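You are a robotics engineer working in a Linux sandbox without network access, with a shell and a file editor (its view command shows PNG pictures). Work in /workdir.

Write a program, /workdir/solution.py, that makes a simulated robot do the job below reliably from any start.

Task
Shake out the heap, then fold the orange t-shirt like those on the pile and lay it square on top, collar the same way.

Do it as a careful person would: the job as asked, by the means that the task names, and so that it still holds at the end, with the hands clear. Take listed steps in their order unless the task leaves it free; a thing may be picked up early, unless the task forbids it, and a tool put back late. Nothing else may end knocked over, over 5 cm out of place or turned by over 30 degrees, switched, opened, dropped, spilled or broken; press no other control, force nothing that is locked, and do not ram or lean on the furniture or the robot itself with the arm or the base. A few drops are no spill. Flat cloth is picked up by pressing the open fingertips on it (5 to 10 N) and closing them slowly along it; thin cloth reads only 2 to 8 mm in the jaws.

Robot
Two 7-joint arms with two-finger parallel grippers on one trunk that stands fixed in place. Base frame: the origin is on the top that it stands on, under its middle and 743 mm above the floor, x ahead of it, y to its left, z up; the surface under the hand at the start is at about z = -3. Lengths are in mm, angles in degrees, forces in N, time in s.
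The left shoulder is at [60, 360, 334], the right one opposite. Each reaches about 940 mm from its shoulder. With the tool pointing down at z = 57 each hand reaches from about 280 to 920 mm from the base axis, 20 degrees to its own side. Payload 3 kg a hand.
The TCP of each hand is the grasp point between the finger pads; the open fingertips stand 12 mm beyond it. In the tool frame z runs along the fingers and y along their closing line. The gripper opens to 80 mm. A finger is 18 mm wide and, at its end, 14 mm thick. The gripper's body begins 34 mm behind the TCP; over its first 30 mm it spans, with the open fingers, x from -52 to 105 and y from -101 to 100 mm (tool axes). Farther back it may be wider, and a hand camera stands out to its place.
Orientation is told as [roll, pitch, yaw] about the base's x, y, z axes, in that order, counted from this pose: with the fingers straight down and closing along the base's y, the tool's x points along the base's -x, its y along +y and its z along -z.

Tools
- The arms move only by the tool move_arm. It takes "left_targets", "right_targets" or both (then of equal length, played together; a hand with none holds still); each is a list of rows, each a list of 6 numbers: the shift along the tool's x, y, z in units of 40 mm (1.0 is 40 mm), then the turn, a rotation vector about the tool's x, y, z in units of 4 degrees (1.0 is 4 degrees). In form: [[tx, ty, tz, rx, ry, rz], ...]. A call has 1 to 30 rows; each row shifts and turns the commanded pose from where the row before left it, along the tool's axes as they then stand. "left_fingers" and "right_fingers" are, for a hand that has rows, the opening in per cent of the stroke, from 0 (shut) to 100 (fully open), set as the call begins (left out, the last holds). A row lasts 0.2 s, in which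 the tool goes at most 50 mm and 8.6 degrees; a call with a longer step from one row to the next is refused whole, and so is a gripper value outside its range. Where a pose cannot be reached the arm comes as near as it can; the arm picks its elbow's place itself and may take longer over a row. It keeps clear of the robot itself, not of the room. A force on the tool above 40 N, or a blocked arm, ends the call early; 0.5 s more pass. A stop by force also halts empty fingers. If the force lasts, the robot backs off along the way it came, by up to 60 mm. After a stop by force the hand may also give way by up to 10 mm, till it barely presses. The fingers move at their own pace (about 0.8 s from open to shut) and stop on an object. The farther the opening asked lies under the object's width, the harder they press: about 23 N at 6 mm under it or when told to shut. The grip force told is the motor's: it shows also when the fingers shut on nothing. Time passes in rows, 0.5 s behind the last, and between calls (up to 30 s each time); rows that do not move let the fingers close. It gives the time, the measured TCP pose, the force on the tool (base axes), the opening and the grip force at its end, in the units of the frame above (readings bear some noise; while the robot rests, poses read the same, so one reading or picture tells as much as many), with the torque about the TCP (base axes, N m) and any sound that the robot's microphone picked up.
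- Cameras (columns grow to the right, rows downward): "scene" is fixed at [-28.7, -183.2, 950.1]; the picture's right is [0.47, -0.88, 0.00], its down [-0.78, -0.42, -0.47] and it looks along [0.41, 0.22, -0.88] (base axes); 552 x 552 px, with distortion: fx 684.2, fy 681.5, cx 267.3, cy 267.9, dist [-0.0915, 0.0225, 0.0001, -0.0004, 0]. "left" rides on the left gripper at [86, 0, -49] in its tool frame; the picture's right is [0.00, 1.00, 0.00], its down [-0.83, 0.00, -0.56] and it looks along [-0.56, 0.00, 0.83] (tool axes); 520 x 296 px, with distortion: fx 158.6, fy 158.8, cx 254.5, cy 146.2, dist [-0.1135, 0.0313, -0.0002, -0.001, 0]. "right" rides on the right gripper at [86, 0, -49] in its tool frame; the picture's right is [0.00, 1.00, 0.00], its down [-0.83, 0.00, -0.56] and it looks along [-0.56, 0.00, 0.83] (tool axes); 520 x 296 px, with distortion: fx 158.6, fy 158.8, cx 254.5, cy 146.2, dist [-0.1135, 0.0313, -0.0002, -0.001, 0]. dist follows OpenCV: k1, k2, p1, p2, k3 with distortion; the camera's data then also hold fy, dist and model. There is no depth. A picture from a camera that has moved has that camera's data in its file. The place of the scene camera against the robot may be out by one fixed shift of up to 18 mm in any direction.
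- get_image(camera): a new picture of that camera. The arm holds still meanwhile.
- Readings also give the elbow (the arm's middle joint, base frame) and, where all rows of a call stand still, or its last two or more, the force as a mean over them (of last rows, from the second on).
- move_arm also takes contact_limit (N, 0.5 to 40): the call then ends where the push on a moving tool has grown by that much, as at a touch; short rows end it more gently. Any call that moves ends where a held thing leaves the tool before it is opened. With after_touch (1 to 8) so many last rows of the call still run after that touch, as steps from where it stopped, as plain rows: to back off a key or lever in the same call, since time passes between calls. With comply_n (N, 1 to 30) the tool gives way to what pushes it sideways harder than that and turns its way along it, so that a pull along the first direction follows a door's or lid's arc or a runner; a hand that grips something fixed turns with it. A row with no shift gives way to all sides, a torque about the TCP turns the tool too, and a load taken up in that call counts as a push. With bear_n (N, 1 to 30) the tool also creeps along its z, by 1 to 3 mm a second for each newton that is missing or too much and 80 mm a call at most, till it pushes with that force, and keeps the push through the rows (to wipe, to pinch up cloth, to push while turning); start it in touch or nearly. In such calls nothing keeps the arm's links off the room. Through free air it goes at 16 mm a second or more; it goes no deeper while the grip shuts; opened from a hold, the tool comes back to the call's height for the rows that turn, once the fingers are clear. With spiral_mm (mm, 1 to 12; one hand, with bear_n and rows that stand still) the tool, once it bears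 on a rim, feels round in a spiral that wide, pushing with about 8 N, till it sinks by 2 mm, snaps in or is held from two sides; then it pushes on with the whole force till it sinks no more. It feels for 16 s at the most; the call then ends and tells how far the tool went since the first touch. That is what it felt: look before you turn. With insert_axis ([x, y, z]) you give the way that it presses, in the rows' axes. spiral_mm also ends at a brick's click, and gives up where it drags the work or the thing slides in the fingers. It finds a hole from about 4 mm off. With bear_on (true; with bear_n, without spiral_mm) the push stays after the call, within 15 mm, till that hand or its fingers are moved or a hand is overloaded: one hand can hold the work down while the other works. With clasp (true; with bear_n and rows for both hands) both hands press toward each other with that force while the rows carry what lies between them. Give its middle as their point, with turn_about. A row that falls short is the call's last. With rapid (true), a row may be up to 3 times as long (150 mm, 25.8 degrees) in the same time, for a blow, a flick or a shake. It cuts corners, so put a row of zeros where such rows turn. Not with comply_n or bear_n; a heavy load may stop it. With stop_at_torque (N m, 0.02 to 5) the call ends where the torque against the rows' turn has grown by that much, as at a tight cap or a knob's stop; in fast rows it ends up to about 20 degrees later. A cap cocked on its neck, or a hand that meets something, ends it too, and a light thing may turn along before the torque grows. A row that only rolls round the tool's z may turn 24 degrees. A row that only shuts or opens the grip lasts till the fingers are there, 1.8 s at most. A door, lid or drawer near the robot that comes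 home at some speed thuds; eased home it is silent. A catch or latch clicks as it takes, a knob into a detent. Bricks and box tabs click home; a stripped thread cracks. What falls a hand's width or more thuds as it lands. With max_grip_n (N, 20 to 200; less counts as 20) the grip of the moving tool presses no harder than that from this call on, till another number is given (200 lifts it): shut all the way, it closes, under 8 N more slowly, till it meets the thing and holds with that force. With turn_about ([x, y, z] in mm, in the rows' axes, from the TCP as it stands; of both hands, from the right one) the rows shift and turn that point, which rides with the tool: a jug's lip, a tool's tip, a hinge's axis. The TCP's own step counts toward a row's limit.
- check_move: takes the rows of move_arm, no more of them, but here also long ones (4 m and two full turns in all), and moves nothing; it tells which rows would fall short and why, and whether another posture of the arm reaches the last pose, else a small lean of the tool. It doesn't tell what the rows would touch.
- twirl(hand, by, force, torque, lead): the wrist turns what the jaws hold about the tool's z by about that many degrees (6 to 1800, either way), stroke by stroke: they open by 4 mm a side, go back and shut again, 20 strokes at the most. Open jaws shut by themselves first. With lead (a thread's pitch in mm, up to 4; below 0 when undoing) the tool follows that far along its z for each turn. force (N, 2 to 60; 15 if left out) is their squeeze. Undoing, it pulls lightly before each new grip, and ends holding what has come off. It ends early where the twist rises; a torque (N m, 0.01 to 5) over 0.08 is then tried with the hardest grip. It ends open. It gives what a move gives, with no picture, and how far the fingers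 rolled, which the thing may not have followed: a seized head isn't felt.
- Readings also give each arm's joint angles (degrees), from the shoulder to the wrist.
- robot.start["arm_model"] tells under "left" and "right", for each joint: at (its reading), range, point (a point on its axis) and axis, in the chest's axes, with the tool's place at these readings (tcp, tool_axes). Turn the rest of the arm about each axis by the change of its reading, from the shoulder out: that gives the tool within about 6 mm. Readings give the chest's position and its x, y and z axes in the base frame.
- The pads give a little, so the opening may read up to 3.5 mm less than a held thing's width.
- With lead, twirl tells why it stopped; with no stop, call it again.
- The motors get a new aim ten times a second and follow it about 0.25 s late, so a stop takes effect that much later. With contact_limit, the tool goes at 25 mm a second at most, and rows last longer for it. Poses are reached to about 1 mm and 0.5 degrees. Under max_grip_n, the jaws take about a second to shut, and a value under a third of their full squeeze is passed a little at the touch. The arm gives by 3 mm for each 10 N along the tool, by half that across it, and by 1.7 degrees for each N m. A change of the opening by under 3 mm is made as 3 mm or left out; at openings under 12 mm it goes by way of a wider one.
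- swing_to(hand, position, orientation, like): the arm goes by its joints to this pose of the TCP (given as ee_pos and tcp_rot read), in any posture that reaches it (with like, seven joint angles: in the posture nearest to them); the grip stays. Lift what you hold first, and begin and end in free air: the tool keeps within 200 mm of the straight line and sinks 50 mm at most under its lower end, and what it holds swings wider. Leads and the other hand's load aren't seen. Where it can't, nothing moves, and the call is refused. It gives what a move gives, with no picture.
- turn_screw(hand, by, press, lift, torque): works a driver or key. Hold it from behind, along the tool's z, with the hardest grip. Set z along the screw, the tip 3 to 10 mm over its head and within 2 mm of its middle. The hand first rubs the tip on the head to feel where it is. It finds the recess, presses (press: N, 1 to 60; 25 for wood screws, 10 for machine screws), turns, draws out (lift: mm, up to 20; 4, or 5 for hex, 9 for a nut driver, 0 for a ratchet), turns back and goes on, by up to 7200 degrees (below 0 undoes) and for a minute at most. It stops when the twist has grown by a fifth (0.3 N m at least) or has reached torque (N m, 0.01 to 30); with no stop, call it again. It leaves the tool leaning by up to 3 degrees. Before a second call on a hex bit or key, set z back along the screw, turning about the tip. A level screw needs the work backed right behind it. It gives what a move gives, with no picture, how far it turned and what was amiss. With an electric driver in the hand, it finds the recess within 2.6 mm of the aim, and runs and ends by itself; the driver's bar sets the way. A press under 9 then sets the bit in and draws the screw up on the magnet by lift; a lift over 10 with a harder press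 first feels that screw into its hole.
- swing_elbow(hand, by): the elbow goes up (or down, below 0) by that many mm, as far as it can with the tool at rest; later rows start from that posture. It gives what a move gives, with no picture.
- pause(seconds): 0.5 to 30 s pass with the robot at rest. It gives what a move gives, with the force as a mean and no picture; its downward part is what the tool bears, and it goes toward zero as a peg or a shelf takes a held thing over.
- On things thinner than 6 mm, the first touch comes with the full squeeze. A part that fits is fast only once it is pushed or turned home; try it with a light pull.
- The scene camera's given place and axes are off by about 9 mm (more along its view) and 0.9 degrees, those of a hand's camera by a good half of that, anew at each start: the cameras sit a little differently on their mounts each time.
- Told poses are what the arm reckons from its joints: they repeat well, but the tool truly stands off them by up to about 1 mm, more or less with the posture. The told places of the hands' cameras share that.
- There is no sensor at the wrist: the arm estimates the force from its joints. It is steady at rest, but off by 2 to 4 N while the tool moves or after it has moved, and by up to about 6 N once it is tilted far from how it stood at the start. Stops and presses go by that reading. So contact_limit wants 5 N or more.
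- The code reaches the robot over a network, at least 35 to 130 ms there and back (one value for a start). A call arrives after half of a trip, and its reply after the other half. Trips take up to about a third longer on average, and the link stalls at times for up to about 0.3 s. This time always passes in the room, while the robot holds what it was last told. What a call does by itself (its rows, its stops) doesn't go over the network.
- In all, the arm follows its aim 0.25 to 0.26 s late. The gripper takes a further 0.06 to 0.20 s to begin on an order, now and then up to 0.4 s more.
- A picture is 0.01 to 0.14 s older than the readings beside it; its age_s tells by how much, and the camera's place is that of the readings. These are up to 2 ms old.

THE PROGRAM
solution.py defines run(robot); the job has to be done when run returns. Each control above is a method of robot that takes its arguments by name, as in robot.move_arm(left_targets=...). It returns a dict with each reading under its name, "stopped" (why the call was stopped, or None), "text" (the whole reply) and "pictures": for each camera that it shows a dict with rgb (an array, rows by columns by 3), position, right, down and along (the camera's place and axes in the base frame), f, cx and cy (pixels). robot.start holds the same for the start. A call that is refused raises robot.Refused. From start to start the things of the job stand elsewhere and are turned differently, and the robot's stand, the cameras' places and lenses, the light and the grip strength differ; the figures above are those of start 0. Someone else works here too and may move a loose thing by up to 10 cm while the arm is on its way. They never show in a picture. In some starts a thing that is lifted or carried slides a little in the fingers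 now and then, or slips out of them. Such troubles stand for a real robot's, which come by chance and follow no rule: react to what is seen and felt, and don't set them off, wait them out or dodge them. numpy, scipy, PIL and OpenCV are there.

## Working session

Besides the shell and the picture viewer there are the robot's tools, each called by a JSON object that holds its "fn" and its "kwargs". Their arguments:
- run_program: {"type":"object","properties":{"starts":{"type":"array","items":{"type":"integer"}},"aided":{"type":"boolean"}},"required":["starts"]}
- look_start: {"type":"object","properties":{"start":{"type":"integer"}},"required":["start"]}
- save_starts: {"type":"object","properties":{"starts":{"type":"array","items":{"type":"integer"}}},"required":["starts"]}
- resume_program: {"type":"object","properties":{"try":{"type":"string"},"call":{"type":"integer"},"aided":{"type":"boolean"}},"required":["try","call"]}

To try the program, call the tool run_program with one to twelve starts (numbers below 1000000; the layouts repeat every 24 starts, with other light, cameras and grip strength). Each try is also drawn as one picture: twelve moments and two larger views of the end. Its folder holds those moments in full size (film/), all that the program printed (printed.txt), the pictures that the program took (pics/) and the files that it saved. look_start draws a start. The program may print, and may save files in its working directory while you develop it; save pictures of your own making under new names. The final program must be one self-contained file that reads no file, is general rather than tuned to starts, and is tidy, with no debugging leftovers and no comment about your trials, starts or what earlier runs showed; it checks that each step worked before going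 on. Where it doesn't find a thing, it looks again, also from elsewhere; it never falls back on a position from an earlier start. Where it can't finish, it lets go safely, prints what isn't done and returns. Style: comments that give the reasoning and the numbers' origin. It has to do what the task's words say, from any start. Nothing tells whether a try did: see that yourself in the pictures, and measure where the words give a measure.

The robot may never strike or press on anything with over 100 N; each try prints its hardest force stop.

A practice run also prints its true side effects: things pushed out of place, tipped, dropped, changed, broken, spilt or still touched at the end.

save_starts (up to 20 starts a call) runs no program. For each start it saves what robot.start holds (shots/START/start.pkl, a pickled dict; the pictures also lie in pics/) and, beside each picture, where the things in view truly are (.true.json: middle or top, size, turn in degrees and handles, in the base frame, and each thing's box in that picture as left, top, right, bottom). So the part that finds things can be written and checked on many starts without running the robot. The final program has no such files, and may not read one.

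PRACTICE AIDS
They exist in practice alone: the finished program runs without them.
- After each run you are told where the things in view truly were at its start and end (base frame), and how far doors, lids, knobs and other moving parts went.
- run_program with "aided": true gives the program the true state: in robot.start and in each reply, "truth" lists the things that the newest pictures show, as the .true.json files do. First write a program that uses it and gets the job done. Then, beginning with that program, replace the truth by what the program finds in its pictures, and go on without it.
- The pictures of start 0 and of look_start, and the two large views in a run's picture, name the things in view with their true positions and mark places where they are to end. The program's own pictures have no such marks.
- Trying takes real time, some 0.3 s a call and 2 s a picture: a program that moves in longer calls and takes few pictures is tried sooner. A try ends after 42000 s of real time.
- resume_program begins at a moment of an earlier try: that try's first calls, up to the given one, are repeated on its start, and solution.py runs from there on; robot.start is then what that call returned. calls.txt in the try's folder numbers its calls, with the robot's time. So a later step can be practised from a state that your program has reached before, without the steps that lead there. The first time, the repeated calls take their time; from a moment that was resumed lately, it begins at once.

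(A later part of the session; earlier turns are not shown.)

View /workdir/view/a.jpg

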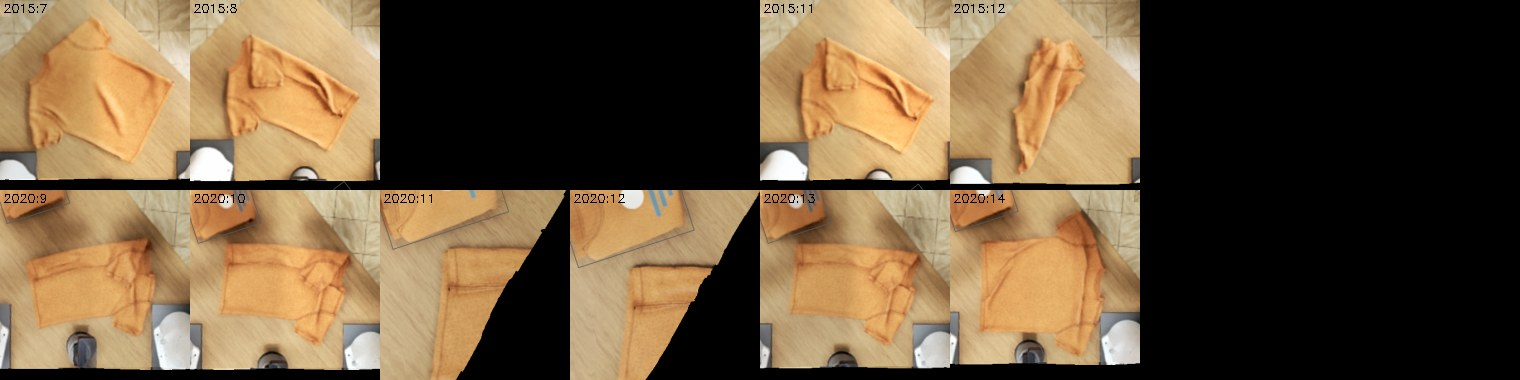

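```bash
cd /workdir && export OMP_NUM_THREADS=1 OPENBLAS_NUM_THREADS=1; cat > dev/t72.py <<'E'
import sys; sys.path.insert(0,'/workdir/dev')
from show import *
for a in sys.argv[1:]:
    s,k0,*ks=a.split(':'); L=lambda k:loadlook(f'runs/050_start{s}/look{int(k):02d}.pkl'); C=lambda d,dz=0:find_cloth(d['V'],d['table'],d['z']+dz,d['pile'])
    c=C(L(k0)); f0=FLAT.fit(c,fit_lie(c).frame)
    for k in ks:
      for dz in (-3,0,2,4,7):
        c=C(L(k),dz)
        sh,f=min([(sh,sh.fit(c,g)) for sh in (*ONE_SIDE_IN.values(),STRIP) for g in [f0]+[Frame(c.middle,f0.angle+t).moved(-sh.middle) for t in (0,40,-40)]],key=lambda x:abs(x[0].depth(x[1].to_local(c.edge))).mean())
        lack=c.lack(f.to_base(sh.edge)); o=-sh.depth(f.to_local(c.edge))
        print(s,k,dz,'flaw %.0f (from flat %.0f) lack %.0f'%(sh.flaw(c,f),sh.flaw(c,sh.fit(c,f0)),lack.max()),sh.edge[lack.argmax()].round(),'out %.0f'%o.max(),f.to_local(c.edge)[o.argmax()].round())
E
python3 dev/t72.py 2015:7:8:11 2020:8:10:13 2023:97:105:106:108; grep -n "" runs/050_start2015/calls.txt | sed -n '160,176p' | cut -d: -f2 | tr '\n' ';'; sed -n '/^class Cloth/,/    def corner/p' src/35_shirt.py
```

```text
2015 8 -3 flaw 92 (from flat 95) lack 14 [468. -29.] out 92 [561. -30.]
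2015 8 0 flaw 21 (from flat 21) lack 21 [ 78. 177.] out 12 [-14. -60.]
2015 8 2 flaw 23 (from flat 23) lack 23 [ 78. 177.] out 12 [-14. -59.]
2015 8 4 flaw 24 (from flat 24) lack 24 [ 78. 177.] out 12 [469.  93.]
2015 8 7 flaw 25 (from flat 25) lack 25 [ 78. 177.] out 11 [467.  94.]
2015 11 -3 flaw 97 (from flat 97) lack 16 [150. 177.] out 97 [565. -60.]
2015 11 0 flaw 145 (from flat 145) lack 18 [150. 177.] out 145 [613.  59.]
2015 11 2 flaw 141 (from flat 141) lack 19 [150. 177.] out 141 [609.  61.]
2015 11 4 flaw 30 (from flat 30) lack 24 [ 78. 177.] out 30 [313. 279.]
2015 11 7 flaw 139 (from flat 139) lack 23 [ 66. 177.] out 139 [607.  61.]
2020 10 -3 flaw 28 (from flat 28) lack 21 [468.  -7.] out 28 [ 19. 108.]
2020 10 0 flaw 30 (from flat 30) lack 23 [468.  -7.] out 30 [ 21. 110.]
2020 10 2 flaw 39 (from flat 39) lack 24 [468.  -7.] out 39 [ 51. 123.]
2020 10 4 flaw 30 (from flat 30) lack 26 [468.  -7.] out 30 [ 21. 110.]
2020 10 7 flaw 30 (from flat 29) lack 26 [468.  -7.] out 30 [ 20. 110.]
2020 13 -3 flaw 34 (from flat 34) lack 22 [468.  -7.] out 34 [ 36. 116.]
2020 13 0 flaw 26 (from flat 26) lack 23 [468.  -7.] out 26 [ 18. 106.]
2020 13 2 flaw 27 (from flat 27) lack 24 [468.  -7.] out 27 [ 19. 107.]
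2020 13 4 flaw 26 (from flat 26) lack 26 [468.  -7.] out 26 [ 17. 105.]
2020 13 7 flaw 26 (from flat 26) lack 26 [468.  -7.] out 12 [ 384. -249.]
2023 105 -3 flaw 13 (from flat 13) lack 13 [ 297. -102.] out 12 [481.  49.]
2023 105 0 flaw 13 (from flat 13) lack 13 [ 297. -102.] out 11 [480.  48.]
2023 105 2 flaw 13 (from flat 13) lack 13 [ 297. -102.] out 10 [479.  49.]
2023 105 4 flaw 13 (from flat 13) lack 13 [ 297. -102.] out 9 [478.  46.]
2023 105 7 flaw 13 (from flat 13) lack 13 [ 297. -102.] out 8 [477.  47.]
2023 106 -3 flaw 228 (from flat 228) lack 228 [442. 102.] out 80 [ 201. -258.]
2023 106 0 flaw 58 (from flat 57) lack 58 [ 0. 58.] out 42 [510.  60.]
2023 106 2 flaw 58 (from flat 59) lack 58 [ 0. 34.] out 41 [510.  62.]
2023 106 4 flaw 58 (from flat 60) lack 58 [ 0. 34.] out 41 [510.  60.]
2023 106 7 flaw 62 (from flat 62) lack 62 [ 0. 34.] out 47 [507.  89.]
2023 108 -3 flaw 14 (from flat 14) lack 14 [ 297. -102.] out 12 [482.  49.]
2023 108 0 flaw 15 (from flat 15) lack 15 [ 297. -102.] out 11 [480.  53.]
2023 108 2 flaw 14 (from flat 14) lack 14 [ 297. -102.] out 11 [480.  49.]
2023 108 4 flaw 15 (from flat 15) lack 15 [ 297. -102.] out 11 [480.  46.]
2023 108 7 flaw 15 (from flat 15) lack 15 [ 297. -102.] out 8 [478.  51.]
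160 274.6 s swing_to;161 277.7 s swing_to;162 277.8 s check_move;163 280.5 s move_arm;164 280.5 s check_move;165 282.4 s move_arm;166 285.3 s move_arm;167 289.1 s move_arm;168 289.9 s move_arm;169 295.9 s move_arm;170 298.1 s move_arm;171 302.8 s move_arm;172 305.0 s move_arm;173 306.3 s move_arm;174 308.3 s swing_to;175 311.1 s swing_to;176 312.9 s swing_to;class Cloth:
    """The shirt as seen from above: its mask in a map and its outline."""

    def __init__(self, grid, mask, orange, on_table, height=None, creased=None):
        self.grid, self.mask, self.orange, self.height, self.creased = grid, mask, orange, height, creased
        self.depth = grid.depth_in(mask)
        self.edge = outline_points(ndimage.gaussian_filter1d(grid.outline(mask), 1.5, axis=0, mode="wrap"), 6)
        self.middle = grid.xy[mask].mean(0)
        self.area = mask.sum() * grid.cell ** 2
        # Where the outline runs along the table's edge or the pile, more cloth may be out of sight.
        self.unseen = OVERHANG * (grid.sample(on_table, self.edge) < BRINK)
        brink = on_table < BRINK
        hanging = brink & (grid.depth_in(mask & brink) > np.maximum(1.5 * (on_table - BRINK), -OVERHANG))
        self.lacking = np.maximum(-grid.depth_in(mask | hanging), 0)

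    def lack(self, points):
        """How far the cloth falls short of these points."""
        return self.grid.sample(self.lacking, points)

    def corner(self, near, outward):
```

```bash
cd /workdir; export OMP_NUM_THREADS=1 OPENBLAS_NUM_THREADS=1; cat > dev/t73.py <<'E'
# t73.py RUN:start:look ... : picture + outline, first colour map, learnt colour map
import sys; sys.path.insert(0,'/workdir/dev')
from show import *
cols=[]
for a in sys.argv[1:]:
    r,s,k=a.split(':'); d=loadlook(f'runs/{r}_start{s}/look{int(k):02d}.pkl'); V=d['V']
    g=Grid(np.mean([v.position[:2] for v in V],0)-(20,0),430,860/250); o0=fused(V,g.xy,d['z']+4)
    c=find_cloth(V,d['table'],d['z'],d['pile']); o1=fused(V,g.xy,d['z']+4)
    ms=[rgbmap(v,g.xy,d['z']+4) for v in V]; w=np.array([np.exp(-norm(g.xy-v.position[:2])/25)*np.isfinite(m[...,0]) for v,m in zip(V,ms)])[...,None]
    im=np.ascontiguousarray(np.uint8((np.nan_to_num(ms)*w).sum(0)/(w.sum(0)+1e-30))[...,::-1])
    cv2.polylines(im,[np.int32(g.index(c.edge)[:,::-1]*16)],True,(255,0,0),1,cv2.LINE_AA,4)
    cols.append(np.vstack([m[::-1,::-1] for m in [im]+[cv2.applyColorMap(np.uint8(np.clip(np.nan_to_num(o)*170+51,0,255)),cv2.COLORMAP_TURBO) for o in (o0,o1)]]))
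cv2.imwrite('view/a.jpg',np.hstack(cols),[1,88])
E
python3 dev/t73.py 050:2015:11 050:2020:10 050:2023:105 050:2023:106; sed -n 1,45p src/30_vision.py | grep -v '^$' | sed -n '1,12p;22,42p'
```

```text
# ---------------------------------------------------------------- pictures
# For one material, red - green rises and falls again as the light grows, because the cameras
# compress highlights. This is that curve for wood, over the green value. Measured against it,
# a material reads about the same in light and shadow, and the cloth 1.8 times the table.
WOOD_CURVE = ((15, 30, 60, 90, 120, 150, 180, 210, 235, 255), (10, 18, 26, 34, 38, 35, 30, 25, 17, 10))
CLOTH_OVER_TABLE = 1.8
# Where a true-mounted hand camera sees the open fingertips (column of the inner edge, row of
# the top edge; the mean over many mountings), and how far they are along its view.
FINGERTIP_PIXELS = np.array([[193.9, 197.05], [315.1, 197.05]])
FINGERTIP_DEPTH = 97.0
def smoothed(picture):
    return cv2.GaussianBlur(np.float32(picture["rgb"]), (0, 0), 0.7)
        if np.abs(tips - FINGERTIP_PIXELS).max() > 24 or abs(tips[0, 1] - tips[1, 1]) > 6:
            tips = FINGERTIP_PIXELS       # three times the mounting error: the tips were misread
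        # The fingertips are so near that they show the camera's shift, hardly its tilt.
        due, seen = (undistort(pictures[0], t) for t in (FINGERTIP_PIXELS, tips))
        depth = FINGERTIP_DEPTH * np.ptp(due[:, 0]) / np.ptp(seen[:, 0])
        self.shift = FINGERTIP_DEPTH * np.append(due.mean(0), 1) - depth * np.append(seen.mean(0), 1)
        blind = np.zeros(colour.shape, np.uint8)
        finger = np.array([[7, -7], [-32, -7], [-130, 95], [-25, 95], [7, 40]])       # in pixels from its tip
        for tip, mirror in zip(tips, (1, -1)):
            cv2.fillPoly(blind, [np.int32(tip + finger * [mirror, 1])], 1)
        body = np.flatnonzero(np.median(colour[225:, 215:295], axis=1)
                              < 0.65 * np.median(colour[180:220, 215:295]))
        blind[225 + (body[0] if len(body) else 70) - 12:] = 1
        self.blind = blind > 0
```

View /workdir/view/a.jpg

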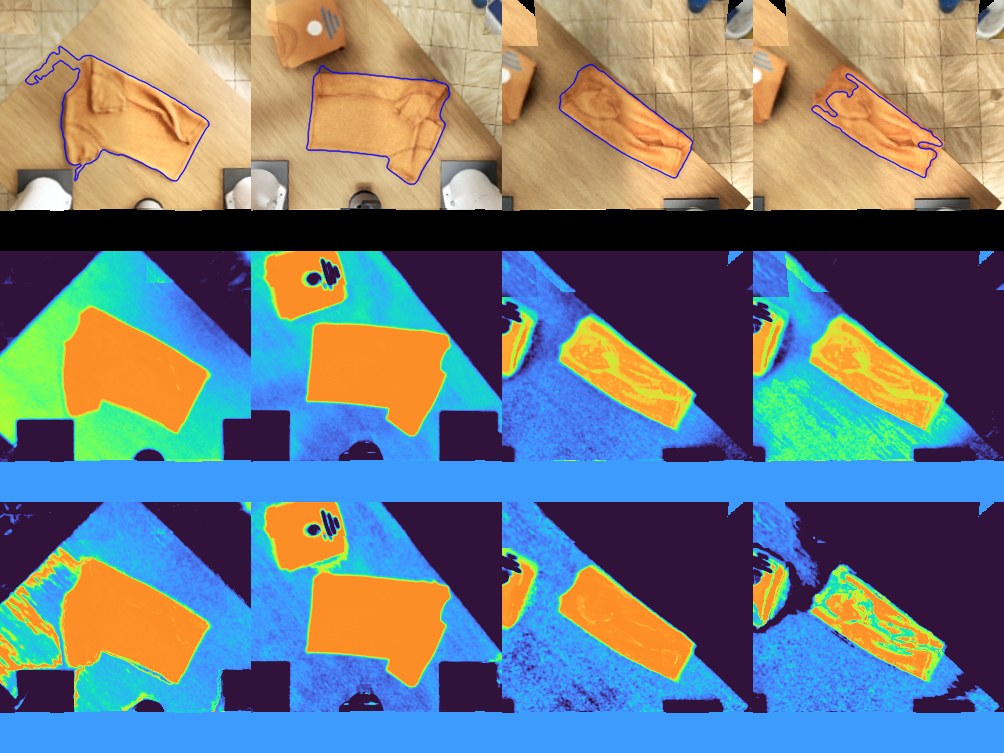

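```bash
cd /workdir && export OMP_NUM_THREADS=1 OPENBLAS_NUM_THREADS=1; cat > dev/t74.py <<'E'
# t74.py tag : find_cloth on all wide looks -> /tmp/masks_tag.pkl
import sys; sys.path.insert(0,'/workdir/dev')
from show import *
from multiprocessing import Pool
cv2.setNumThreads(1)
def one(f):
    r=pickle.load(open(f,'rb'))
    if r['views'][0][0]['position'][2]<450: return
    d=loadlook(f); V=d['V']; g=Grid(d['table'].origin,700,10); o=fused(V,g.xy,d['z']+4)[depth_in_box(d['table'].to_local(g.xy),TABLE_SIZE)>20]
    c=find_cloth(V,d['table'],d['z'],d['pile'])
    if not c: return
    smooth=~opened(~opened(c.mask,9),9); ring=(c.depth<-12)&(c.depth>-70)&(depth_in_box(d['table'].to_local(c.grid.xy),TABLE_SIZE)>20)&(depth_in_box(d['pile'].to_local(c.grid.xy),PILE_SIZE)<-50)
    return f[5:-4].replace('_start',':').replace('/look',':'),np.packbits(c.mask),(smooth^c.mask).sum(),np.nanmedian(o[o>-.6]),(c.orange[ring]>.35).mean()
R=[r for r in Pool(2).map(one,sorted(glob.glob('runs/04[89]_*/look*.pkl')+glob.glob('runs/050_*/look*.pkl')),8) if r]
pickle.dump(R,open(f'/tmp/masks_{sys.argv[1]}.pkl','wb')); print(len(R))
for j in (2,4): print([(r[0],round(float(r[j]),2),round(float(r[3]),2)) for r in sorted(R,key=lambda r:-r[j])[:14]])
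print(np.percentile([r[3] for r in R],(1,10,50,90,99)), np.percentile([r[2] for r in R],(50,90,95,99)))
E
time timeout 575 python3 dev/t74.py old
```

```text
1054
[('050:2023:106', 440.0, 0.28), ('049:3011:15', 381.0, -0.02), ('050:2015:11', 309.0, 0.32), ('050:2016:39', 300.0, -0.14), ('049:3038:18', 292.0, 0.03), ('049:3038:17', 284.0, 0.05), ('048:2008:41', 276.0, -0.01), ('050:2023:16', 271.0, 0.54), ('048:2004:37', 252.0, 0.05), ('049:3022:17', 200.0, 0.03), ('050:2023:76', 183.0, 0.12), ('049:3018:19', 181.0, -0.0), ('050:2023:52', 178.0, 0.15), ('050:2023:68', 162.0, -0.0)]
[('050:2015:11', 0.07, 0.32), ('049:3046:08', 0.06, 0.35), ('050:2023:16', 0.06, 0.54), ('050:2023:68', 0.06, -0.0), ('050:2015:32', 0.05, 0.45), ('048:2008:41', 0.05, -0.01), ('049:3046:13', 0.05, 0.53), ('049:3046:38', 0.05, 0.32), ('049:3005:18', 0.05, -0.04), ('050:2023:106', 0.04, 0.28), ('050:2016:01', 0.04, 0.02), ('049:3046:10', 0.04, 0.42), ('050:2015:01', 0.03, -0.06), ('048:2007:01', 0.03, 0.03)]
[-0.13337843 -0.04754243  0.0575676   0.18528572  0.32492962] [ 34.    64.7   87.35 181.94]
real	2m33.404s
user	3m57.130s
sys	0m59.035s
```

```bash
cd /workdir && export OMP_NUM_THREADS=1 OPENBLAS_NUM_THREADS=1; cat > /tmp/e.py <<'E'
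import sys; sys.path.insert(0,'dev')
from ed import *
sub(S,'''    # In bright light the cloth stands out less.
    light = mean_seen([view.on_plane("green", grid.xy, table_z) for view in views])
    rough, _ = patch(np.interp(light, (130, 165), (0.45, 0.25)))
''','''    # In bright light the cloth stands out less, and in warm light the table itself looks somewhat orange.
    light = mean_seen([view.on_plane("green", grid.xy, table_z) for view in views])
    wood = np.nanmedian(fused(views, grid.xy, table_z)[on_table > 20])
    rough, _ = patch(np.clip(wood + 0.25, np.interp(light, (130, 165), (0.45, 0.25)), 0.72))
''')
E
python3 /tmp/e.py; cat src/[0-9]*.py > dev/sol.py; timeout 575 python3 dev/t74.py new; python3 - <<'E'
import pickle,numpy as np
A,B=({r[0]:r for r in pickle.load(open(f'/tmp/masks_{t}.pkl','rb'))} for t in ('old','new'))
D=sorted([(int(np.unpackbits(A[k][1]^B[k][1]).sum()),k,int(np.unpackbits(A[k][1]).sum()),int(np.unpackbits(B[k][1]).sum()),round(float(A[k][3]),2)) for k in A if k in B])[::-1]
for d in D[:16]: print(d)
print(sorted([(int(np.unpackbits(B[k][1]).sum()),k) for k in B])[-4:])
E
```

```text
1055
[('049:3011:15', 381.0, -0.02), ('050:2016:39', 300.0, -0.14), ('049:3038:18', 292.0, 0.03), ('049:3038:17', 284.0, 0.05), ('048:2008:41', 276.0, -0.01), ('048:2004:37', 252.0, 0.05), ('049:3022:17', 200.0, 0.03), ('049:3018:19', 181.0, -0.0), ('050:2023:76', 181.0, 0.12), ('050:2023:52', 178.0, 0.15), ('050:2023:68', 162.0, -0.0), ('050:2023:90', 148.0, 0.15), ('050:2023:114', 146.0, 0.15), ('048:2004:34', 140.0, -0.04)]
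[('050:2023:68', 0.06, -0.0), ('048:2008:41', 0.05, -0.01), ('049:3005:18', 0.05, -0.04), ('050:2016:01', 0.04, 0.02), ('050:2015:01', 0.03, -0.06), ('048:2007:01', 0.03, 0.03), ('048:2011:05', 0.03, 0.19), ('049:3018:01', 0.03, -0.04), ('048:2002:01', 0.02, -0.0), ('048:2004:28', 0.02, 0.12), ('048:2008:01', 0.02, 0.07), ('049:2008:01', 0.02, 0.06), ('049:3018:17', 0.02, 0.14), ('049:3015:01', 0.02, -0.02)]
[-0.1333109  -0.04742553  0.05758542  0.18585648  0.32490298] [ 34.    64.    86.3  154.44]
(2073, '050:2023:106', 7300, 9373, 0.28)
(1389, '050:2015:11', 15913, 14692, 0.32)
(979, '050:2023:16', 19825, 18846, 0.54)
(480, '050:2015:32', 20457, 19977, 0.45)
(410, '049:3046:10', 18506, 18098, 0.42)
(331, '049:3046:08', 18439, 18118, 0.35)
(281, '049:3038:22', 19253, 18984, 0.36)
(251, '049:3038:10', 10114, 10003, 0.37)
(163, '049:3046:13', 18894, 18773, 0.53)
(159, '050:2023:114', 5973, 5816, 0.15)
(147, '050:2015:16', 18857, 18710, 0.36)
(146, '050:2015:33', 18933, 18819, 0.33)
(133, '050:2015:08', 14782, 14735, 0.29)
(131, '049:3046:38', 10093, 10004, 0.32)
(126, '049:3038:27', 13963, 13875, 0.29)
(122, '049:3038:11', 10127, 10007, 0.22)
[(20641, '050:2013:11'), (20656, '050:2012:16'), (20763, '050:2019:13'), (20768, '050:2012:15')]
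```

```bash
cd /workdir && export OMP_NUM_THREADS=1 OPENBLAS_NUM_THREADS=1; python3 dev/t73.py 050:2015:11 050:2023:106 049:3011:15 050:2016:39 049:3038:18 048:2008:41 && python3 -c "
import cv2,numpy as np
a=cv2.imread('view/a.jpg'); h=a.shape[0]//3; cv2.imwrite('view/a.jpg',np.vstack([a[:h-35],a[2*h:-35]]),[1,88])"
```

```text
(no output)
```

View /workdir/view/a.jpg

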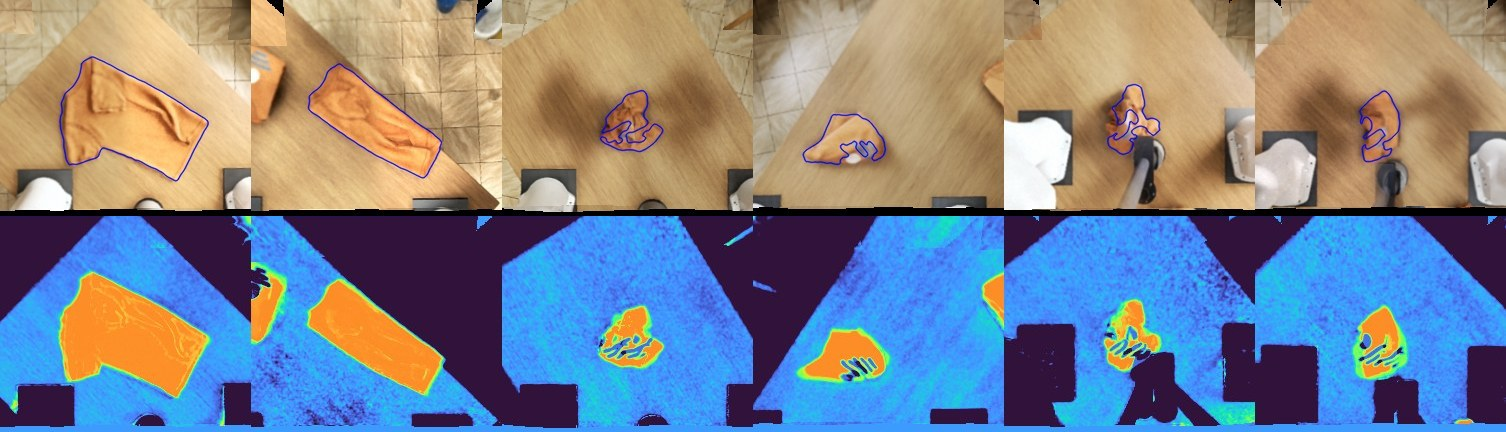

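```bash
cd /workdir && export OMP_NUM_THREADS=1 OPENBLAS_NUM_THREADS=1; cat > dev/t75.py <<'E'
import sys; sys.path.insert(0,'/workdir/dev')
from show import *
import sol
from multiprocessing import Pool
np.set_printoptions(precision=0,suppress=True,linewidth=200)
_m=optimize.minimize; F=[0]
def mm(*a,**k): r=_m(*a,**k); F[0]=r; return r
optimize.minimize=mm
def one(f):
    r=pickle.load(open(f,'rb'))
    if r['kind']!='scan' or len(r['views'])<4: return
    d=loadlook(f); V,P=d['V'],d['pile']; spot=np.mean([v.position[:2] for v in V],0)
    g=Grid(spot,260,8); o=fused(V,g.xy,d['z'])[depth_in_box(d['table'].to_local(g.xy),TABLE_SIZE)>20]
    c=find_packet(V,d['table'],d['z'],P,spot)
    if not c: return
    c=c[0]; on=norm(c.middle-P.origin)<150; best=(0,None,0)
    for a in [P.angle] if on else range(0,360,72):
        fr=find_print(V,d['z']+np.median(c.height[c.mask]),Frame(c.middle,a),40)
        if F[0].fun<best[0]: best=(F[0].fun,Frame.at(F[0].x),bool(fr))
    p=packet_frame(c,best[1].angle); x=faults(c,p,best[1],PILE_HEIGHT*on)
    return f"{f[14:18]}:{f.split('look')[1][:-4]} n{len(V)} {'P' if on else 'T'} wood {np.nanpercentile(o[o>-.6],25):.2f} corr {best[0]:.2f}{'' if best[2] else '!'} {np.int32(np.ptp(p.to_local(c.edge),axis=0))} {np.int32(list(x.values())).tolist()}"+(f" {np.int32(np.append(*P.offset_of(p))).tolist()}" if on else '')
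print('\n'.join(r.replace(', ',',') for r in Pool(2).map(one,sorted(glob.glob(f'runs/{sys.argv[1]}_*/look*.pkl')),4) if r))
E
timeout 570 python3 dev/t75.py 050
```

```text
2012:50 n9 T wood -0.04 corr -0.94! [244 195] [-18,-8,-4,-1,-25]
2012:51 n9 P wood -0.09 corr -0.95 [236 216] [-15,-11,6,-7,-18] [5,-10,-2]
2012:52 n9 P wood -0.08 corr -0.96 [237 215] [-16,-11,8,-7,-17] [5,-11,-2]
2012:67 n9 T wood -0.20 corr -0.96! [226 187] [-9,-8,0,-2,-20]
2012:68 n9 T wood -0.18 corr -0.93! [234 186] [-9,-10,-8,0,-27]
2012:69 n9 P wood -0.11 corr -0.94 [233 241] [3,2,-12,-7,-11] [8,-24,-6]
2012:70 n9 P wood -0.05 corr -0.84 [239 245] [7,0,-10,-4,-3] [-8,-15,-6]
2012:71 n9 P wood -0.10 corr -0.84 [238 245] [7,7,-10,-4,-4] [1,-16,-5]
2012:90 n9 T wood -0.11 corr -0.96! [220 200] [-3,-2,-4,-3,-15]
2012:91 n9 T wood -0.06 corr -0.94! [226 194] [-9,-9,-10,-2,-19]
2012:92 n9 P wood -0.07 corr -0.98 [234 208] [-13,-5,-12,-7,-16] [4,0,-2]
2013:16 n9 T wood -0.08 corr -0.97 [237 196] [-19,-11,-10,-1,-23]
2013:17 n5 T wood -0.04 corr -0.95 [239 201] [-21,-9,-16,-3,-24]
2013:18 n4 T wood -0.07 corr -0.97! [239 203] [-19,-8,-14,-3,-24]
2013:19 n6 P wood 0.06 corr -0.96 [242 219] [-18,-9,-14,-4,-14] [-2,2,2]
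2014:15 n9 T wood -0.07 corr -0.79 [223 193] [-6,-8,-10,-3,-22]
2014:16 n7 P wood 0.00 corr -0.58! [242 232] [-5,2,-2,-7,215] [11,18,84]
2014:17 n7 P wood 0.04 corr -0.90 [242 231] [-6,-5,-8,-6,-12] [-3,-4,-4]
2015:23 n9 T wood 0.04 corr -0.94! [235 200] [-18,-8,-6,-1,-25]
2015:24 n6 P wood -0.03 corr -0.92 [241 216] [-20,-5,-8,-7,-25] [31,-3,0]
2015:25 n6 P wood -0.01 corr -0.46! [240 221] [-16,-4,-8,-1,75] [1,-8,-9]
2015:26 n6 P wood -0.06 corr -0.45! [238 215] [-17,-6,-10,-1,69] [0,-7,-7]
2015:41 n9 T wood 0.06 corr -0.92 [230 212] [-10,12,-6,0,-12]
2015:75 n9 T wood 0.11 corr -0.96 [226 192] [-9,-5,-6,-3,-17]
2015:76 n6 P wood -0.03 corr -0.91 [252 214] [-14,-2,-8,-6,-17] [34,-6,2]
2015:77 n6 P wood -0.07 corr -0.45! [242 219] [-18,-2,-12,-7,78] [9,-6,-11]
2016:15 n9 T wood -0.01 corr -0.96 [228 202] [-11,-5,-8,-3,-19]
2016:16 n9 T wood -0.02 corr -0.95 [228 199] [-11,-7,-8,-2,-20]
2016:18 n8 P wood -0.04 corr -0.90 [250 198] [-6,-5,-12,0,-4] [1,0,-2]
2016:19 n6 P wood -0.06 corr -0.89 [249 188] [3,-6,-10,0,-7] [1,3,0]
2016:36 n9 T wood -0.03 corr -0.83 [235 214] [-8,-4,-2,3,6]
2016:53 n9 T wood -0.07 corr -0.93! [230 206] [-13,-5,0,1,-23]
2016:54 n9 T wood 0.01 corr -0.94 [233 203] [-16,0,0,-2,-21]
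2016:55 n9 P wood -0.00 corr -0.92 [242 201] [-9,-3,-4,6,-13] [4,5,4]
2016:56 n9 P wood -0.09 corr -0.92 [241 197] [-5,-2,-4,6,-14] [1,6,1]
2016:71 n9 T wood -0.09 corr -0.94 [231 202] [-14,-9,-4,-3,-22]
2016:72 n9 T wood 0.00 corr -0.93 [234 201] [-17,-10,-8,-3,-25]
2016:73 n9 P wood -0.04 corr -0.96 [246 200] [-8,-11,-8,-7,-14] [-11,-2,-1]
2017:15 n4 T wood 0.00 corr -0.92 [217 215] [0,2,0,1,-10]
2017:16 n5 T wood -0.01 corr -0.87 [228 219] [-3,2,-2,0,-9]
2017:18 n7 P wood 0.09 corr -0.87 [239 220] [-17,-3,-6,-4,0] [10,-1,4]
2018:13 n4 T wood 0.02 corr -0.91 [235 210] [-12,-2,-8,-2,-10]
2018:14 n5 T wood 0.06 corr -0.95! [233 205] [-16,-6,-6,-2,-12]
2018:15 n5 P wood 0.06 corr -0.96 [238 227] [-10,-5,-12,-5,-24] [8,2,1]
2018:16 n4 P wood 0.09 corr -0.91 [243 226] [-11,-1,-12,-5,-24] [7,5,2]
2019:19 n9 T wood -0.05 corr -0.96! [227 186] [-9,-9,-10,-3,-22]
2019:20 n8 T wood -0.06 corr -0.95 [233 185] [-8,-11,-12,-3,-19]
2019:22 n9 P wood 0.01 corr -0.97 [232 203] [-11,-8,-6,-7,-8] [0,0,0]
2020:11 n5 T wood -0.16 corr -0.55! [218 146] [30,97,-32,-2,156]
2020:12 n4 T wood -0.08 corr -0.51! [107 152] [109,35,-28,-3,175]
2020:23 n9 T wood -0.13 corr -0.94 [238 197] [-20,-4,-2,-1,-13]
2020:24 n9 P wood -0.06 corr -0.98 [232 207] [-11,-3,-12,-7,-5] [5,2,1]
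2021:12 n9 T wood 0.05 corr -0.90! [231 188] [-11,-11,-2,-2,-21]
2021:13 n5 P wood -0.20 corr -0.90 [241 199] [-7,4,22,-7,9] [91,11,5]
2021:14 n8 P wood -0.12 corr -0.92 [241 203] [-11,-4,-8,-7,-6] [7,0,-7]
2021:15 n8 P wood -0.12 corr -0.83 [240 203] [-11,-8,-8,-7,-3] [0,2,-2]
2022:22 n8 T wood -0.06 corr -0.92 [225 199] [-8,-7,-8,-3,-19]
2022:23 n9 T wood 0.02 corr -0.92 [229 200] [-12,-6,-12,-2,-10]
2022:24 n9 P wood 0.02 corr -0.91 [231 206] [-10,-11,-12,-7,-12] [1,-3,0]
2023:32 n9 T wood -0.01 corr -0.75 [227 192] [-10,0,12,1,1]
2023:33 n9 T wood 0.03 corr -0.64! [ 94 220] [122,46,16,-2,94]
2023:49 n8 T wood 0.00 corr -0.94! [250 200] [-12,15,-2,-3,11]
2023:51 n9 T wood 0.05 corr -0.98! [245 199] [-17,276,4,-2,246]
2023:65 n9 T wood -0.06 corr -0.84 [243 202] [-19,11,14,-1,-4]
2023:66 n9 T wood 0.02 corr -0.77 [246 148] [28,225,22,-3,261]
2023:88 n9 T wood 0.02 corr -0.77! [235 184] [-7,-3,14,-2,-16]
2023:89 n9 T wood 0.03 corr -0.61! [179 189] [37,39,8,-2,81]
```

```bash
cd /workdir; export OMP_NUM_THREADS=1 OPENBLAS_NUM_THREADS=1; grep -n "best_match" src/*.py | cut -c1-160; S=250 N=2 C=6 python3 dev/t37.py 050 2023:49 2023:65 2015:25 2012:51 2012:69 2018:16
```

```text
src/30_vision.py:135:def best_match(grid, values, pattern, reach, angles):
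src/30_vision.py:167:    rough, _ = best_match(grid, wood, edges, 800, range(0, 180, 4))
src/30_vision.py:168:    return best_match(grid, wood, edges, 800, rough.angle + np.arange(-3, 3.1, 0.75))[0]
src/30_vision.py:198:    rough, _ = best_match(grid, orange(grid.xy) - 0.6, print_pattern, 132, guess.angle + np.arange(-42, 43, 6))
src/30_vision.py:232:    return best_match(grid, orange, pile, 210, range(0, 360, 10))[0]
```

View /workdir/view/a.jpg

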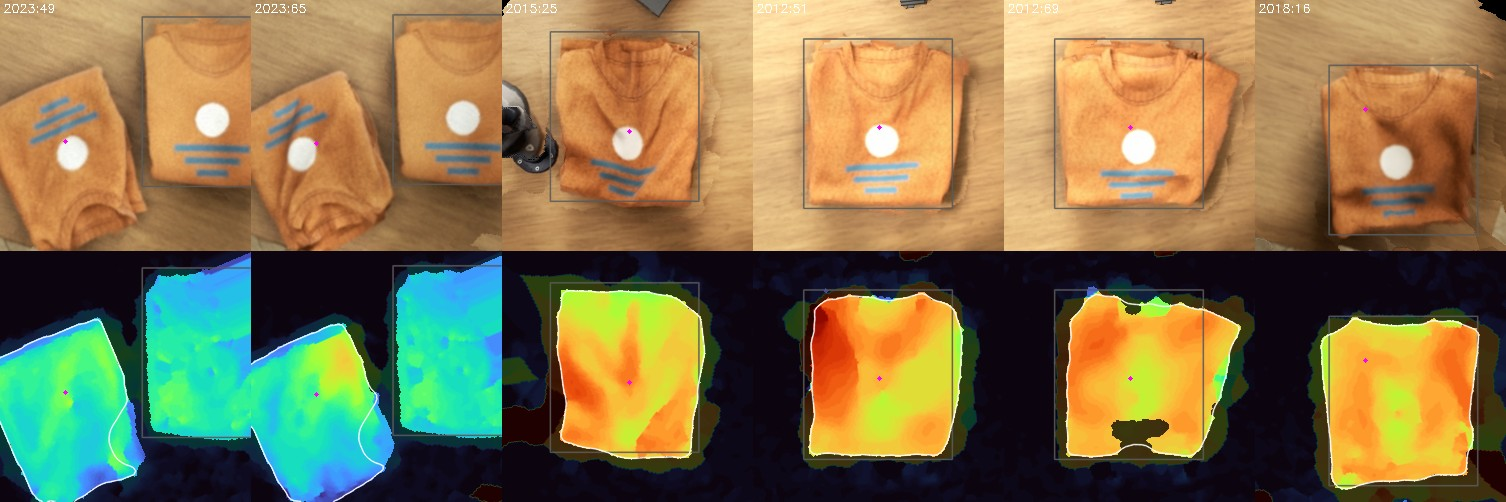

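```bash
cd /workdir && grep -v "s \(move_arm\|get_image\|swing_to\|check_move\|swing_elbow\)$" runs/050_start2015/calls.txt | grep -vi "contact\|touch" | cut -c1-160 | head -5; grep -c "NEAT, SQUARE" src/50_job.py; cat > /tmp/e.py <<'E'
import sys; sys.path.insert(0,'dev')
from ed import *
sub(R,'''    # Beside the pile's folded end, low cloth is the pile itself, which a drag may have shoved.
    beside = on_pile < np.interp(along, (-120, -60), (-40, -4))
''','''    # Once the shirt is on the pile, low cloth beside the folded end is the pile itself, which a drag may have shoved.
    shoved = 36 * (norm(spot - pile.origin) < 0.75 * PILE_SIZE[1])
    beside = on_pile < np.interp(along, (-120, -60), (-shoved, 0)) - 4
''')
sub(V,'''def best_match(grid, values, pattern, reach, angles):
    """The frame in which pattern(local places) agrees best with a map, and how well."""''',
'''def best_match(grid, values, pattern, reach, angles, allowed=True):
    """The frame, at an allowed place, in which pattern(local places) agrees best with a map, and how well."""''')
sub(V,"best = np.unravel_index(score.argmax(), score.shape)","best = np.unravel_index(np.where(allowed, score, -np.inf).argmax(), score.shape)")
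sub(V,'''print_pattern, 132, guess.angle + np.arange(-42, 43, 6))''','''print_pattern, 132, guess.angle + np.arange(-42, 43, 6),
                          norm(grid.xy - guess.origin) < reach + 20)''')
sub(S,"<= HEM[1], 1, 3)","<= HEM[1], 1, 2)")
sub(P,'''        beyond = np.outer(5 * shares, -pile.x)        # the edge settles back as it is let go
        plans += pull_plans(room, path + beyond, ON_PILE + lift''','''        plans += pull_plans(room, path, ON_PILE + lift''')
between(J,"    def see(self","    def inspect(",'''    def see(self, shape, guess):
        """Check that the shirt has a shape, and find its frame. A flaw has to show from two places."""
        for aside in (0, 50):
            cloth = self.look(guess.to_base(shape.middle) - aside)
            frame = shape.fit(cloth, guess)
            log('SEE', guess.offset_of(frame), 'flaw', shape.flaw(cloth, frame))
            if shape is FLAT or shape.flaw(cloth, frame) < NEAT + 16 + self.allowance:
                return cloth, frame
        raise Trouble("a fold came out untidy")

''')
between(J,"ATTEMPTS, PATIENCE =","\n\nclass Job",'''ATTEMPTS, PATIENCE = 10, 4800     # at the whole job, and seconds for them; one takes about 600
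NEAT = 24                         # flaw allowed in an outline
''')
sub(J,'''        """How far a measure may be missed. In the end, a nearly neat shirt is better than a heap."""
        return np.interp(self.arms.reading["t"] / PATIENCE, (0.5, 0.85, 1), (0, 5, 25))''',
'''        """How far a measure may be missed. At first a narrow pass won't do; in the end, a near miss beats a heap."""
        return np.interp(self.arms.reading["t"] / PATIENCE, (0.3, 0.5, 0.85, 1), (-3, 0, 3, 25))''')
sub(J,'''                elif tugs < 3 and max(self.off_square(cloth, packet) - SQUARE - 2 * tugs, *excess.values()) > 0:
''','''                elif tugs < 3 and max(self.off_square(cloth, packet), *excess.values()) > min(self.allowance, 0):
''')
sub(J,'''        """How far the packet's worst edge or corner lies from the pile's."""
        outline''','''        """By how much the packet's worst edge or corner lies too far from the pile's."""
        outline''')
sub(J,"misplacement(packet, self.room.pile))\n\n    def stack","misplacement(packet, self.room.pile)) - LEEWAY\n\n    def stack")
sub(J,'''self.off_square(cloth, packet) - LEEWAY})''','''self.off_square(cloth, packet)})''')
E
python3 /tmp/e.py; cat src/[0-9]*.py > dev/sol.py; export OMP_NUM_THREADS=1 OPENBLAS_NUM_THREADS=1; timeout 500 python3 dev/t75.py 050 > /tmp/t75b.txt; grep -E "^(2014:16|2015:(25|26|77)|2023|2016:(16|54|72)|2013:18|2019:20|2022:23|2020:23|2012:91)" /tmp/t75b.txt; grep " P " /tmp/t75b.txt | grep -c '!'
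```

```text
1
2012:91 n9 T wood -0.06 corr -0.94! [226 194] [-9,-9,-10,-2,-19]
2013:18 n4 T wood -0.07 corr -0.97! [239 203] [-19,-8,-14,-3,-24]
2014:16 n7 P wood 0.00 corr -0.82 [232 241] [3,0,-2,-7,-13] [22,3,-3]
2015:25 n6 P wood -0.01 corr -0.89 [240 213] [-19,-7,-8,-1,-10] [-2,-8,-2]
2015:26 n6 P wood -0.06 corr -0.90 [239 212] [-18,-8,-10,-1,-10] [-2,-8,-2]
2015:77 n6 P wood -0.07 corr -0.92 [240 212] [-19,-8,-12,-7,-23] [-2,-4,-3]
2016:16 n9 T wood -0.02 corr -0.95! [228 199] [-11,-8,-8,-2,-20]
2016:54 n9 T wood 0.01 corr -0.94! [233 203] [-16,0,0,-2,-21]
2016:72 n9 T wood 0.00 corr -0.93 [234 201] [-17,-10,-8,-3,-25]
2019:20 n8 T wood -0.06 corr -0.95 [233 185] [-8,-11,-12,-3,-19]
2020:23 n9 T wood -0.13 corr -0.94 [238 197] [-20,-4,-2,-1,-13]
2022:23 n9 T wood 0.02 corr -0.92! [229 200] [-12,-6,-12,-2,-10]
2023:32 n9 T wood -0.01 corr -0.75! [227 192] [-10,1,12,1,1]
2023:33 n9 T wood 0.03 corr -0.64! [ 94 220] [122,46,16,-2,94]
2023:49 n8 T wood 0.00 corr -0.94! [237 193] [-16,-9,-2,-3,-14]
2023:51 n9 T wood 0.05 corr -0.98! [245 199] [-17,276,4,-2,246]
2023:65 n9 T wood -0.06 corr -0.84 [234 193] [-16,-5,14,-1,-23]
2023:66 n9 T wood 0.02 corr -0.77 [246 148] [28,225,22,-3,261]
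2023:88 n9 T wood 0.02 corr -0.77! [235 184] [-7,-3,14,-2,-16]
2023:89 n9 T wood 0.03 corr -0.61! [177 191] [39,41,8,-2,81]
0
```

```bash
cd /workdir && python3 dev/final.py && python3 -m py_compile solution.py && python3 dev/lint.py solution.py; awk 'length>120' solution.py | head; wc -l solution.py; diff /tmp/solution050.py solution.py
```

```text
unused const ARMPIT
undefined []
2240 solution.py
647,648c647,648
< def best_match(grid, values, pattern, reach, angles):
<     """The frame in which pattern(local places) agrees best with a map, and how well."""
---
> def best_match(grid, values, pattern, reach, angles, allowed=True):
>     """The frame, at an allowed place, in which pattern(local places) agrees best with a map, and how well."""
654c654
<         best = np.unravel_index(score.argmax(), score.shape)
---
>         best = np.unravel_index(np.where(allowed, score, -np.inf).argmax(), score.shape)
710c710,711
<     rough, _ = best_match(grid, orange(grid.xy) - 0.6, print_pattern, 132, guess.angle + np.arange(-42, 43, 6))
---
>     rough, _ = best_match(grid, orange(grid.xy) - 0.6, print_pattern, 132, guess.angle + np.arange(-42, 43, 6),
>                           norm(grid.xy - guess.origin) < reach + 20)
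771c772
<         lack = cloth.lack(frame.to_base(self.edge)) / np.where(abs(self.edge[:, 1]) <= HEM[1], 1, 3)
---
>         lack = cloth.lack(frame.to_base(self.edge)) / np.where(abs(self.edge[:, 1]) <= HEM[1], 1, 2)
935c936
<     # In bright light the cloth stands out less.
---
>     # In bright light the cloth stands out less, and in warm light the table itself looks somewhat orange.
937c938,939
<     rough, _ = patch(np.interp(light, (130, 165), (0.45, 0.25)))
---
>     wood = np.nanmedian(fused(views, grid.xy, table_z)[on_table > 20])
>     rough, _ = patch(np.clip(wood + 0.25, np.interp(light, (130, 165), (0.45, 0.25)), 0.72))
993,994c995,997
<     # Beside the pile's folded end, low cloth is the pile itself, which a drag may have shoved.
<     beside = on_pile < np.interp(along, (-120, -60), (-40, -4))
---
>     # Once the shirt is on the pile, low cloth beside the folded end is the pile itself, which a drag may have shoved.
>     shoved = 36 * (norm(spot - pile.origin) < 0.75 * PILE_SIZE[1])
>     beside = on_pile < np.interp(along, (-120, -60), (-shoved, 0)) - 4
1628,1629c1631
<         beyond = np.outer(5 * shares, -pile.x)        # the edge settles back as it is let go
<         plans += pull_plans(room, path + beyond, ON_PILE + lift, packet.angle, 3 * cost)
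---
>         plans += pull_plans(room, path, ON_PILE + lift, packet.angle, 3 * cost)
1669,1670c1671,1672
< ATTEMPTS, PATIENCE = 8, 4200      # at the whole job, and seconds for them; one takes about 600
< NEAT, SQUARE = 24, 20             # flaw allowed in an outline, and between the edges on the pile
---
> ATTEMPTS, PATIENCE = 10, 4800     # at the whole job, and seconds for them; one takes about 600
> NEAT = 24                         # flaw allowed in an outline
1686,1687c1688,1689
<         """How far a measure may be missed. In the end, a nearly neat shirt is better than a heap."""
<         return np.interp(self.arms.reading["t"] / PATIENCE, (0.5, 0.85, 1), (0, 5, 25))
---
>         """How far a measure may be missed. At first a narrow pass won't do; in the end, a near miss beats a heap."""
>         return np.interp(self.arms.reading["t"] / PATIENCE, (0.3, 0.5, 0.85, 1), (-3, 0, 3, 25))
1799,1804c1801,1807
<         """Check that the shirt has a shape, and find its frame."""
<         cloth = self.look(guess.to_base(shape.middle))
<         frame = shape.fit(cloth, guess)
<         if shape is not FLAT and shape.flaw(cloth, frame) > NEAT + 15 + self.allowance:
<             raise Trouble("a fold came out untidy")
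<         return cloth, frame
---
>         """Check that the shirt has a shape, and find its frame. A flaw has to show from two places."""
>         for aside in (0, 50):
>             cloth = self.look(guess.to_base(shape.middle) - aside)
>             frame = shape.fit(cloth, guess)
>             if shape is FLAT or shape.flaw(cloth, frame) < NEAT + 16 + self.allowance:
>                 return cloth, frame
>         raise Trouble("a fold came out untidy")
2169c2172
<         """How far the packet's worst edge or corner lies from the pile's."""
---
>         """By how much the packet's worst edge or corner lies too far from the pile's."""
2172c2175
<         return max(abs(extents - np.divide(PILE_SIZE, 2)).max(), misplacement(packet, self.room.pile))
---
>         return max(abs(extents - np.divide(PILE_SIZE, 2)).max(), misplacement(packet, self.room.pile)) - LEEWAY
2184c2187
<                 elif tugs < 3 and max(self.off_square(cloth, packet) - SQUARE - 2 * tugs, *excess.values()) > 0:
---
>                 elif tugs < 3 and max(self.off_square(cloth, packet), *excess.values()) > min(self.allowance, 0):
2193c2196
<         return self.insist_on({**excess, "is not square on the pile": self.off_square(cloth, packet) - LEEWAY})
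---
>         return self.insist_on({**excess, "is not square on the pile": self.off_square(cloth, packet)})
```

```bash
cd /workdir && cat src/[0-9]*.py > dev/sol.py; OMP_NUM_THREADS=1 OPENBLAS_NUM_THREADS=1 timeout 200 python3 -u dev/sim.py 2 5 2>&1 | tail -30
```

```text
2 15s T40 E38 G35d fo25 fo15 sl-54 fo13 _c-6 pu73 < the folded shirt x> <CRASH AttributeError("'NoneTyp>
5 31s T40 E33 G38d fo45 fo16 sl-25 fo21 _c-17 pu-22 < the folded shirt x> <CRASH AttributeError("'NoneTyp>
```

```bash
cd /workdir && sed -n 1,200p dev/sim.py
```

```text
# offline: kinematic robot + idealised cloth, to test the planners on all layouts
import sys,os,time,pickle; sys.path.insert(0,'/workdir/dev')
from fake import Fake
import numpy as np
def go(n):
    os.makedirs(f'/tmp/f_start{n}',exist_ok=True); os.chdir(f'/tmp/f_start{n}')
    src=open('/workdir/dev/sol.py').read()+open('/workdir/dev/hook.py').read()+open('/workdir/dev/simhook.py').read()
    open('s.py','w').write(src); g={}; exec(compile(src,f'/tmp/f_start{n}/s.py','exec'),g); t=time.time(); g['run'](Fake(int(n)%24))
    return '%s %ds '%(n,time.time()-t)+' '.join(g['OUT'])
if __name__=='__main__':
    from multiprocessing import Pool
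    for r in Pool(2).imap(go,sys.argv[1:]): print(r)
```

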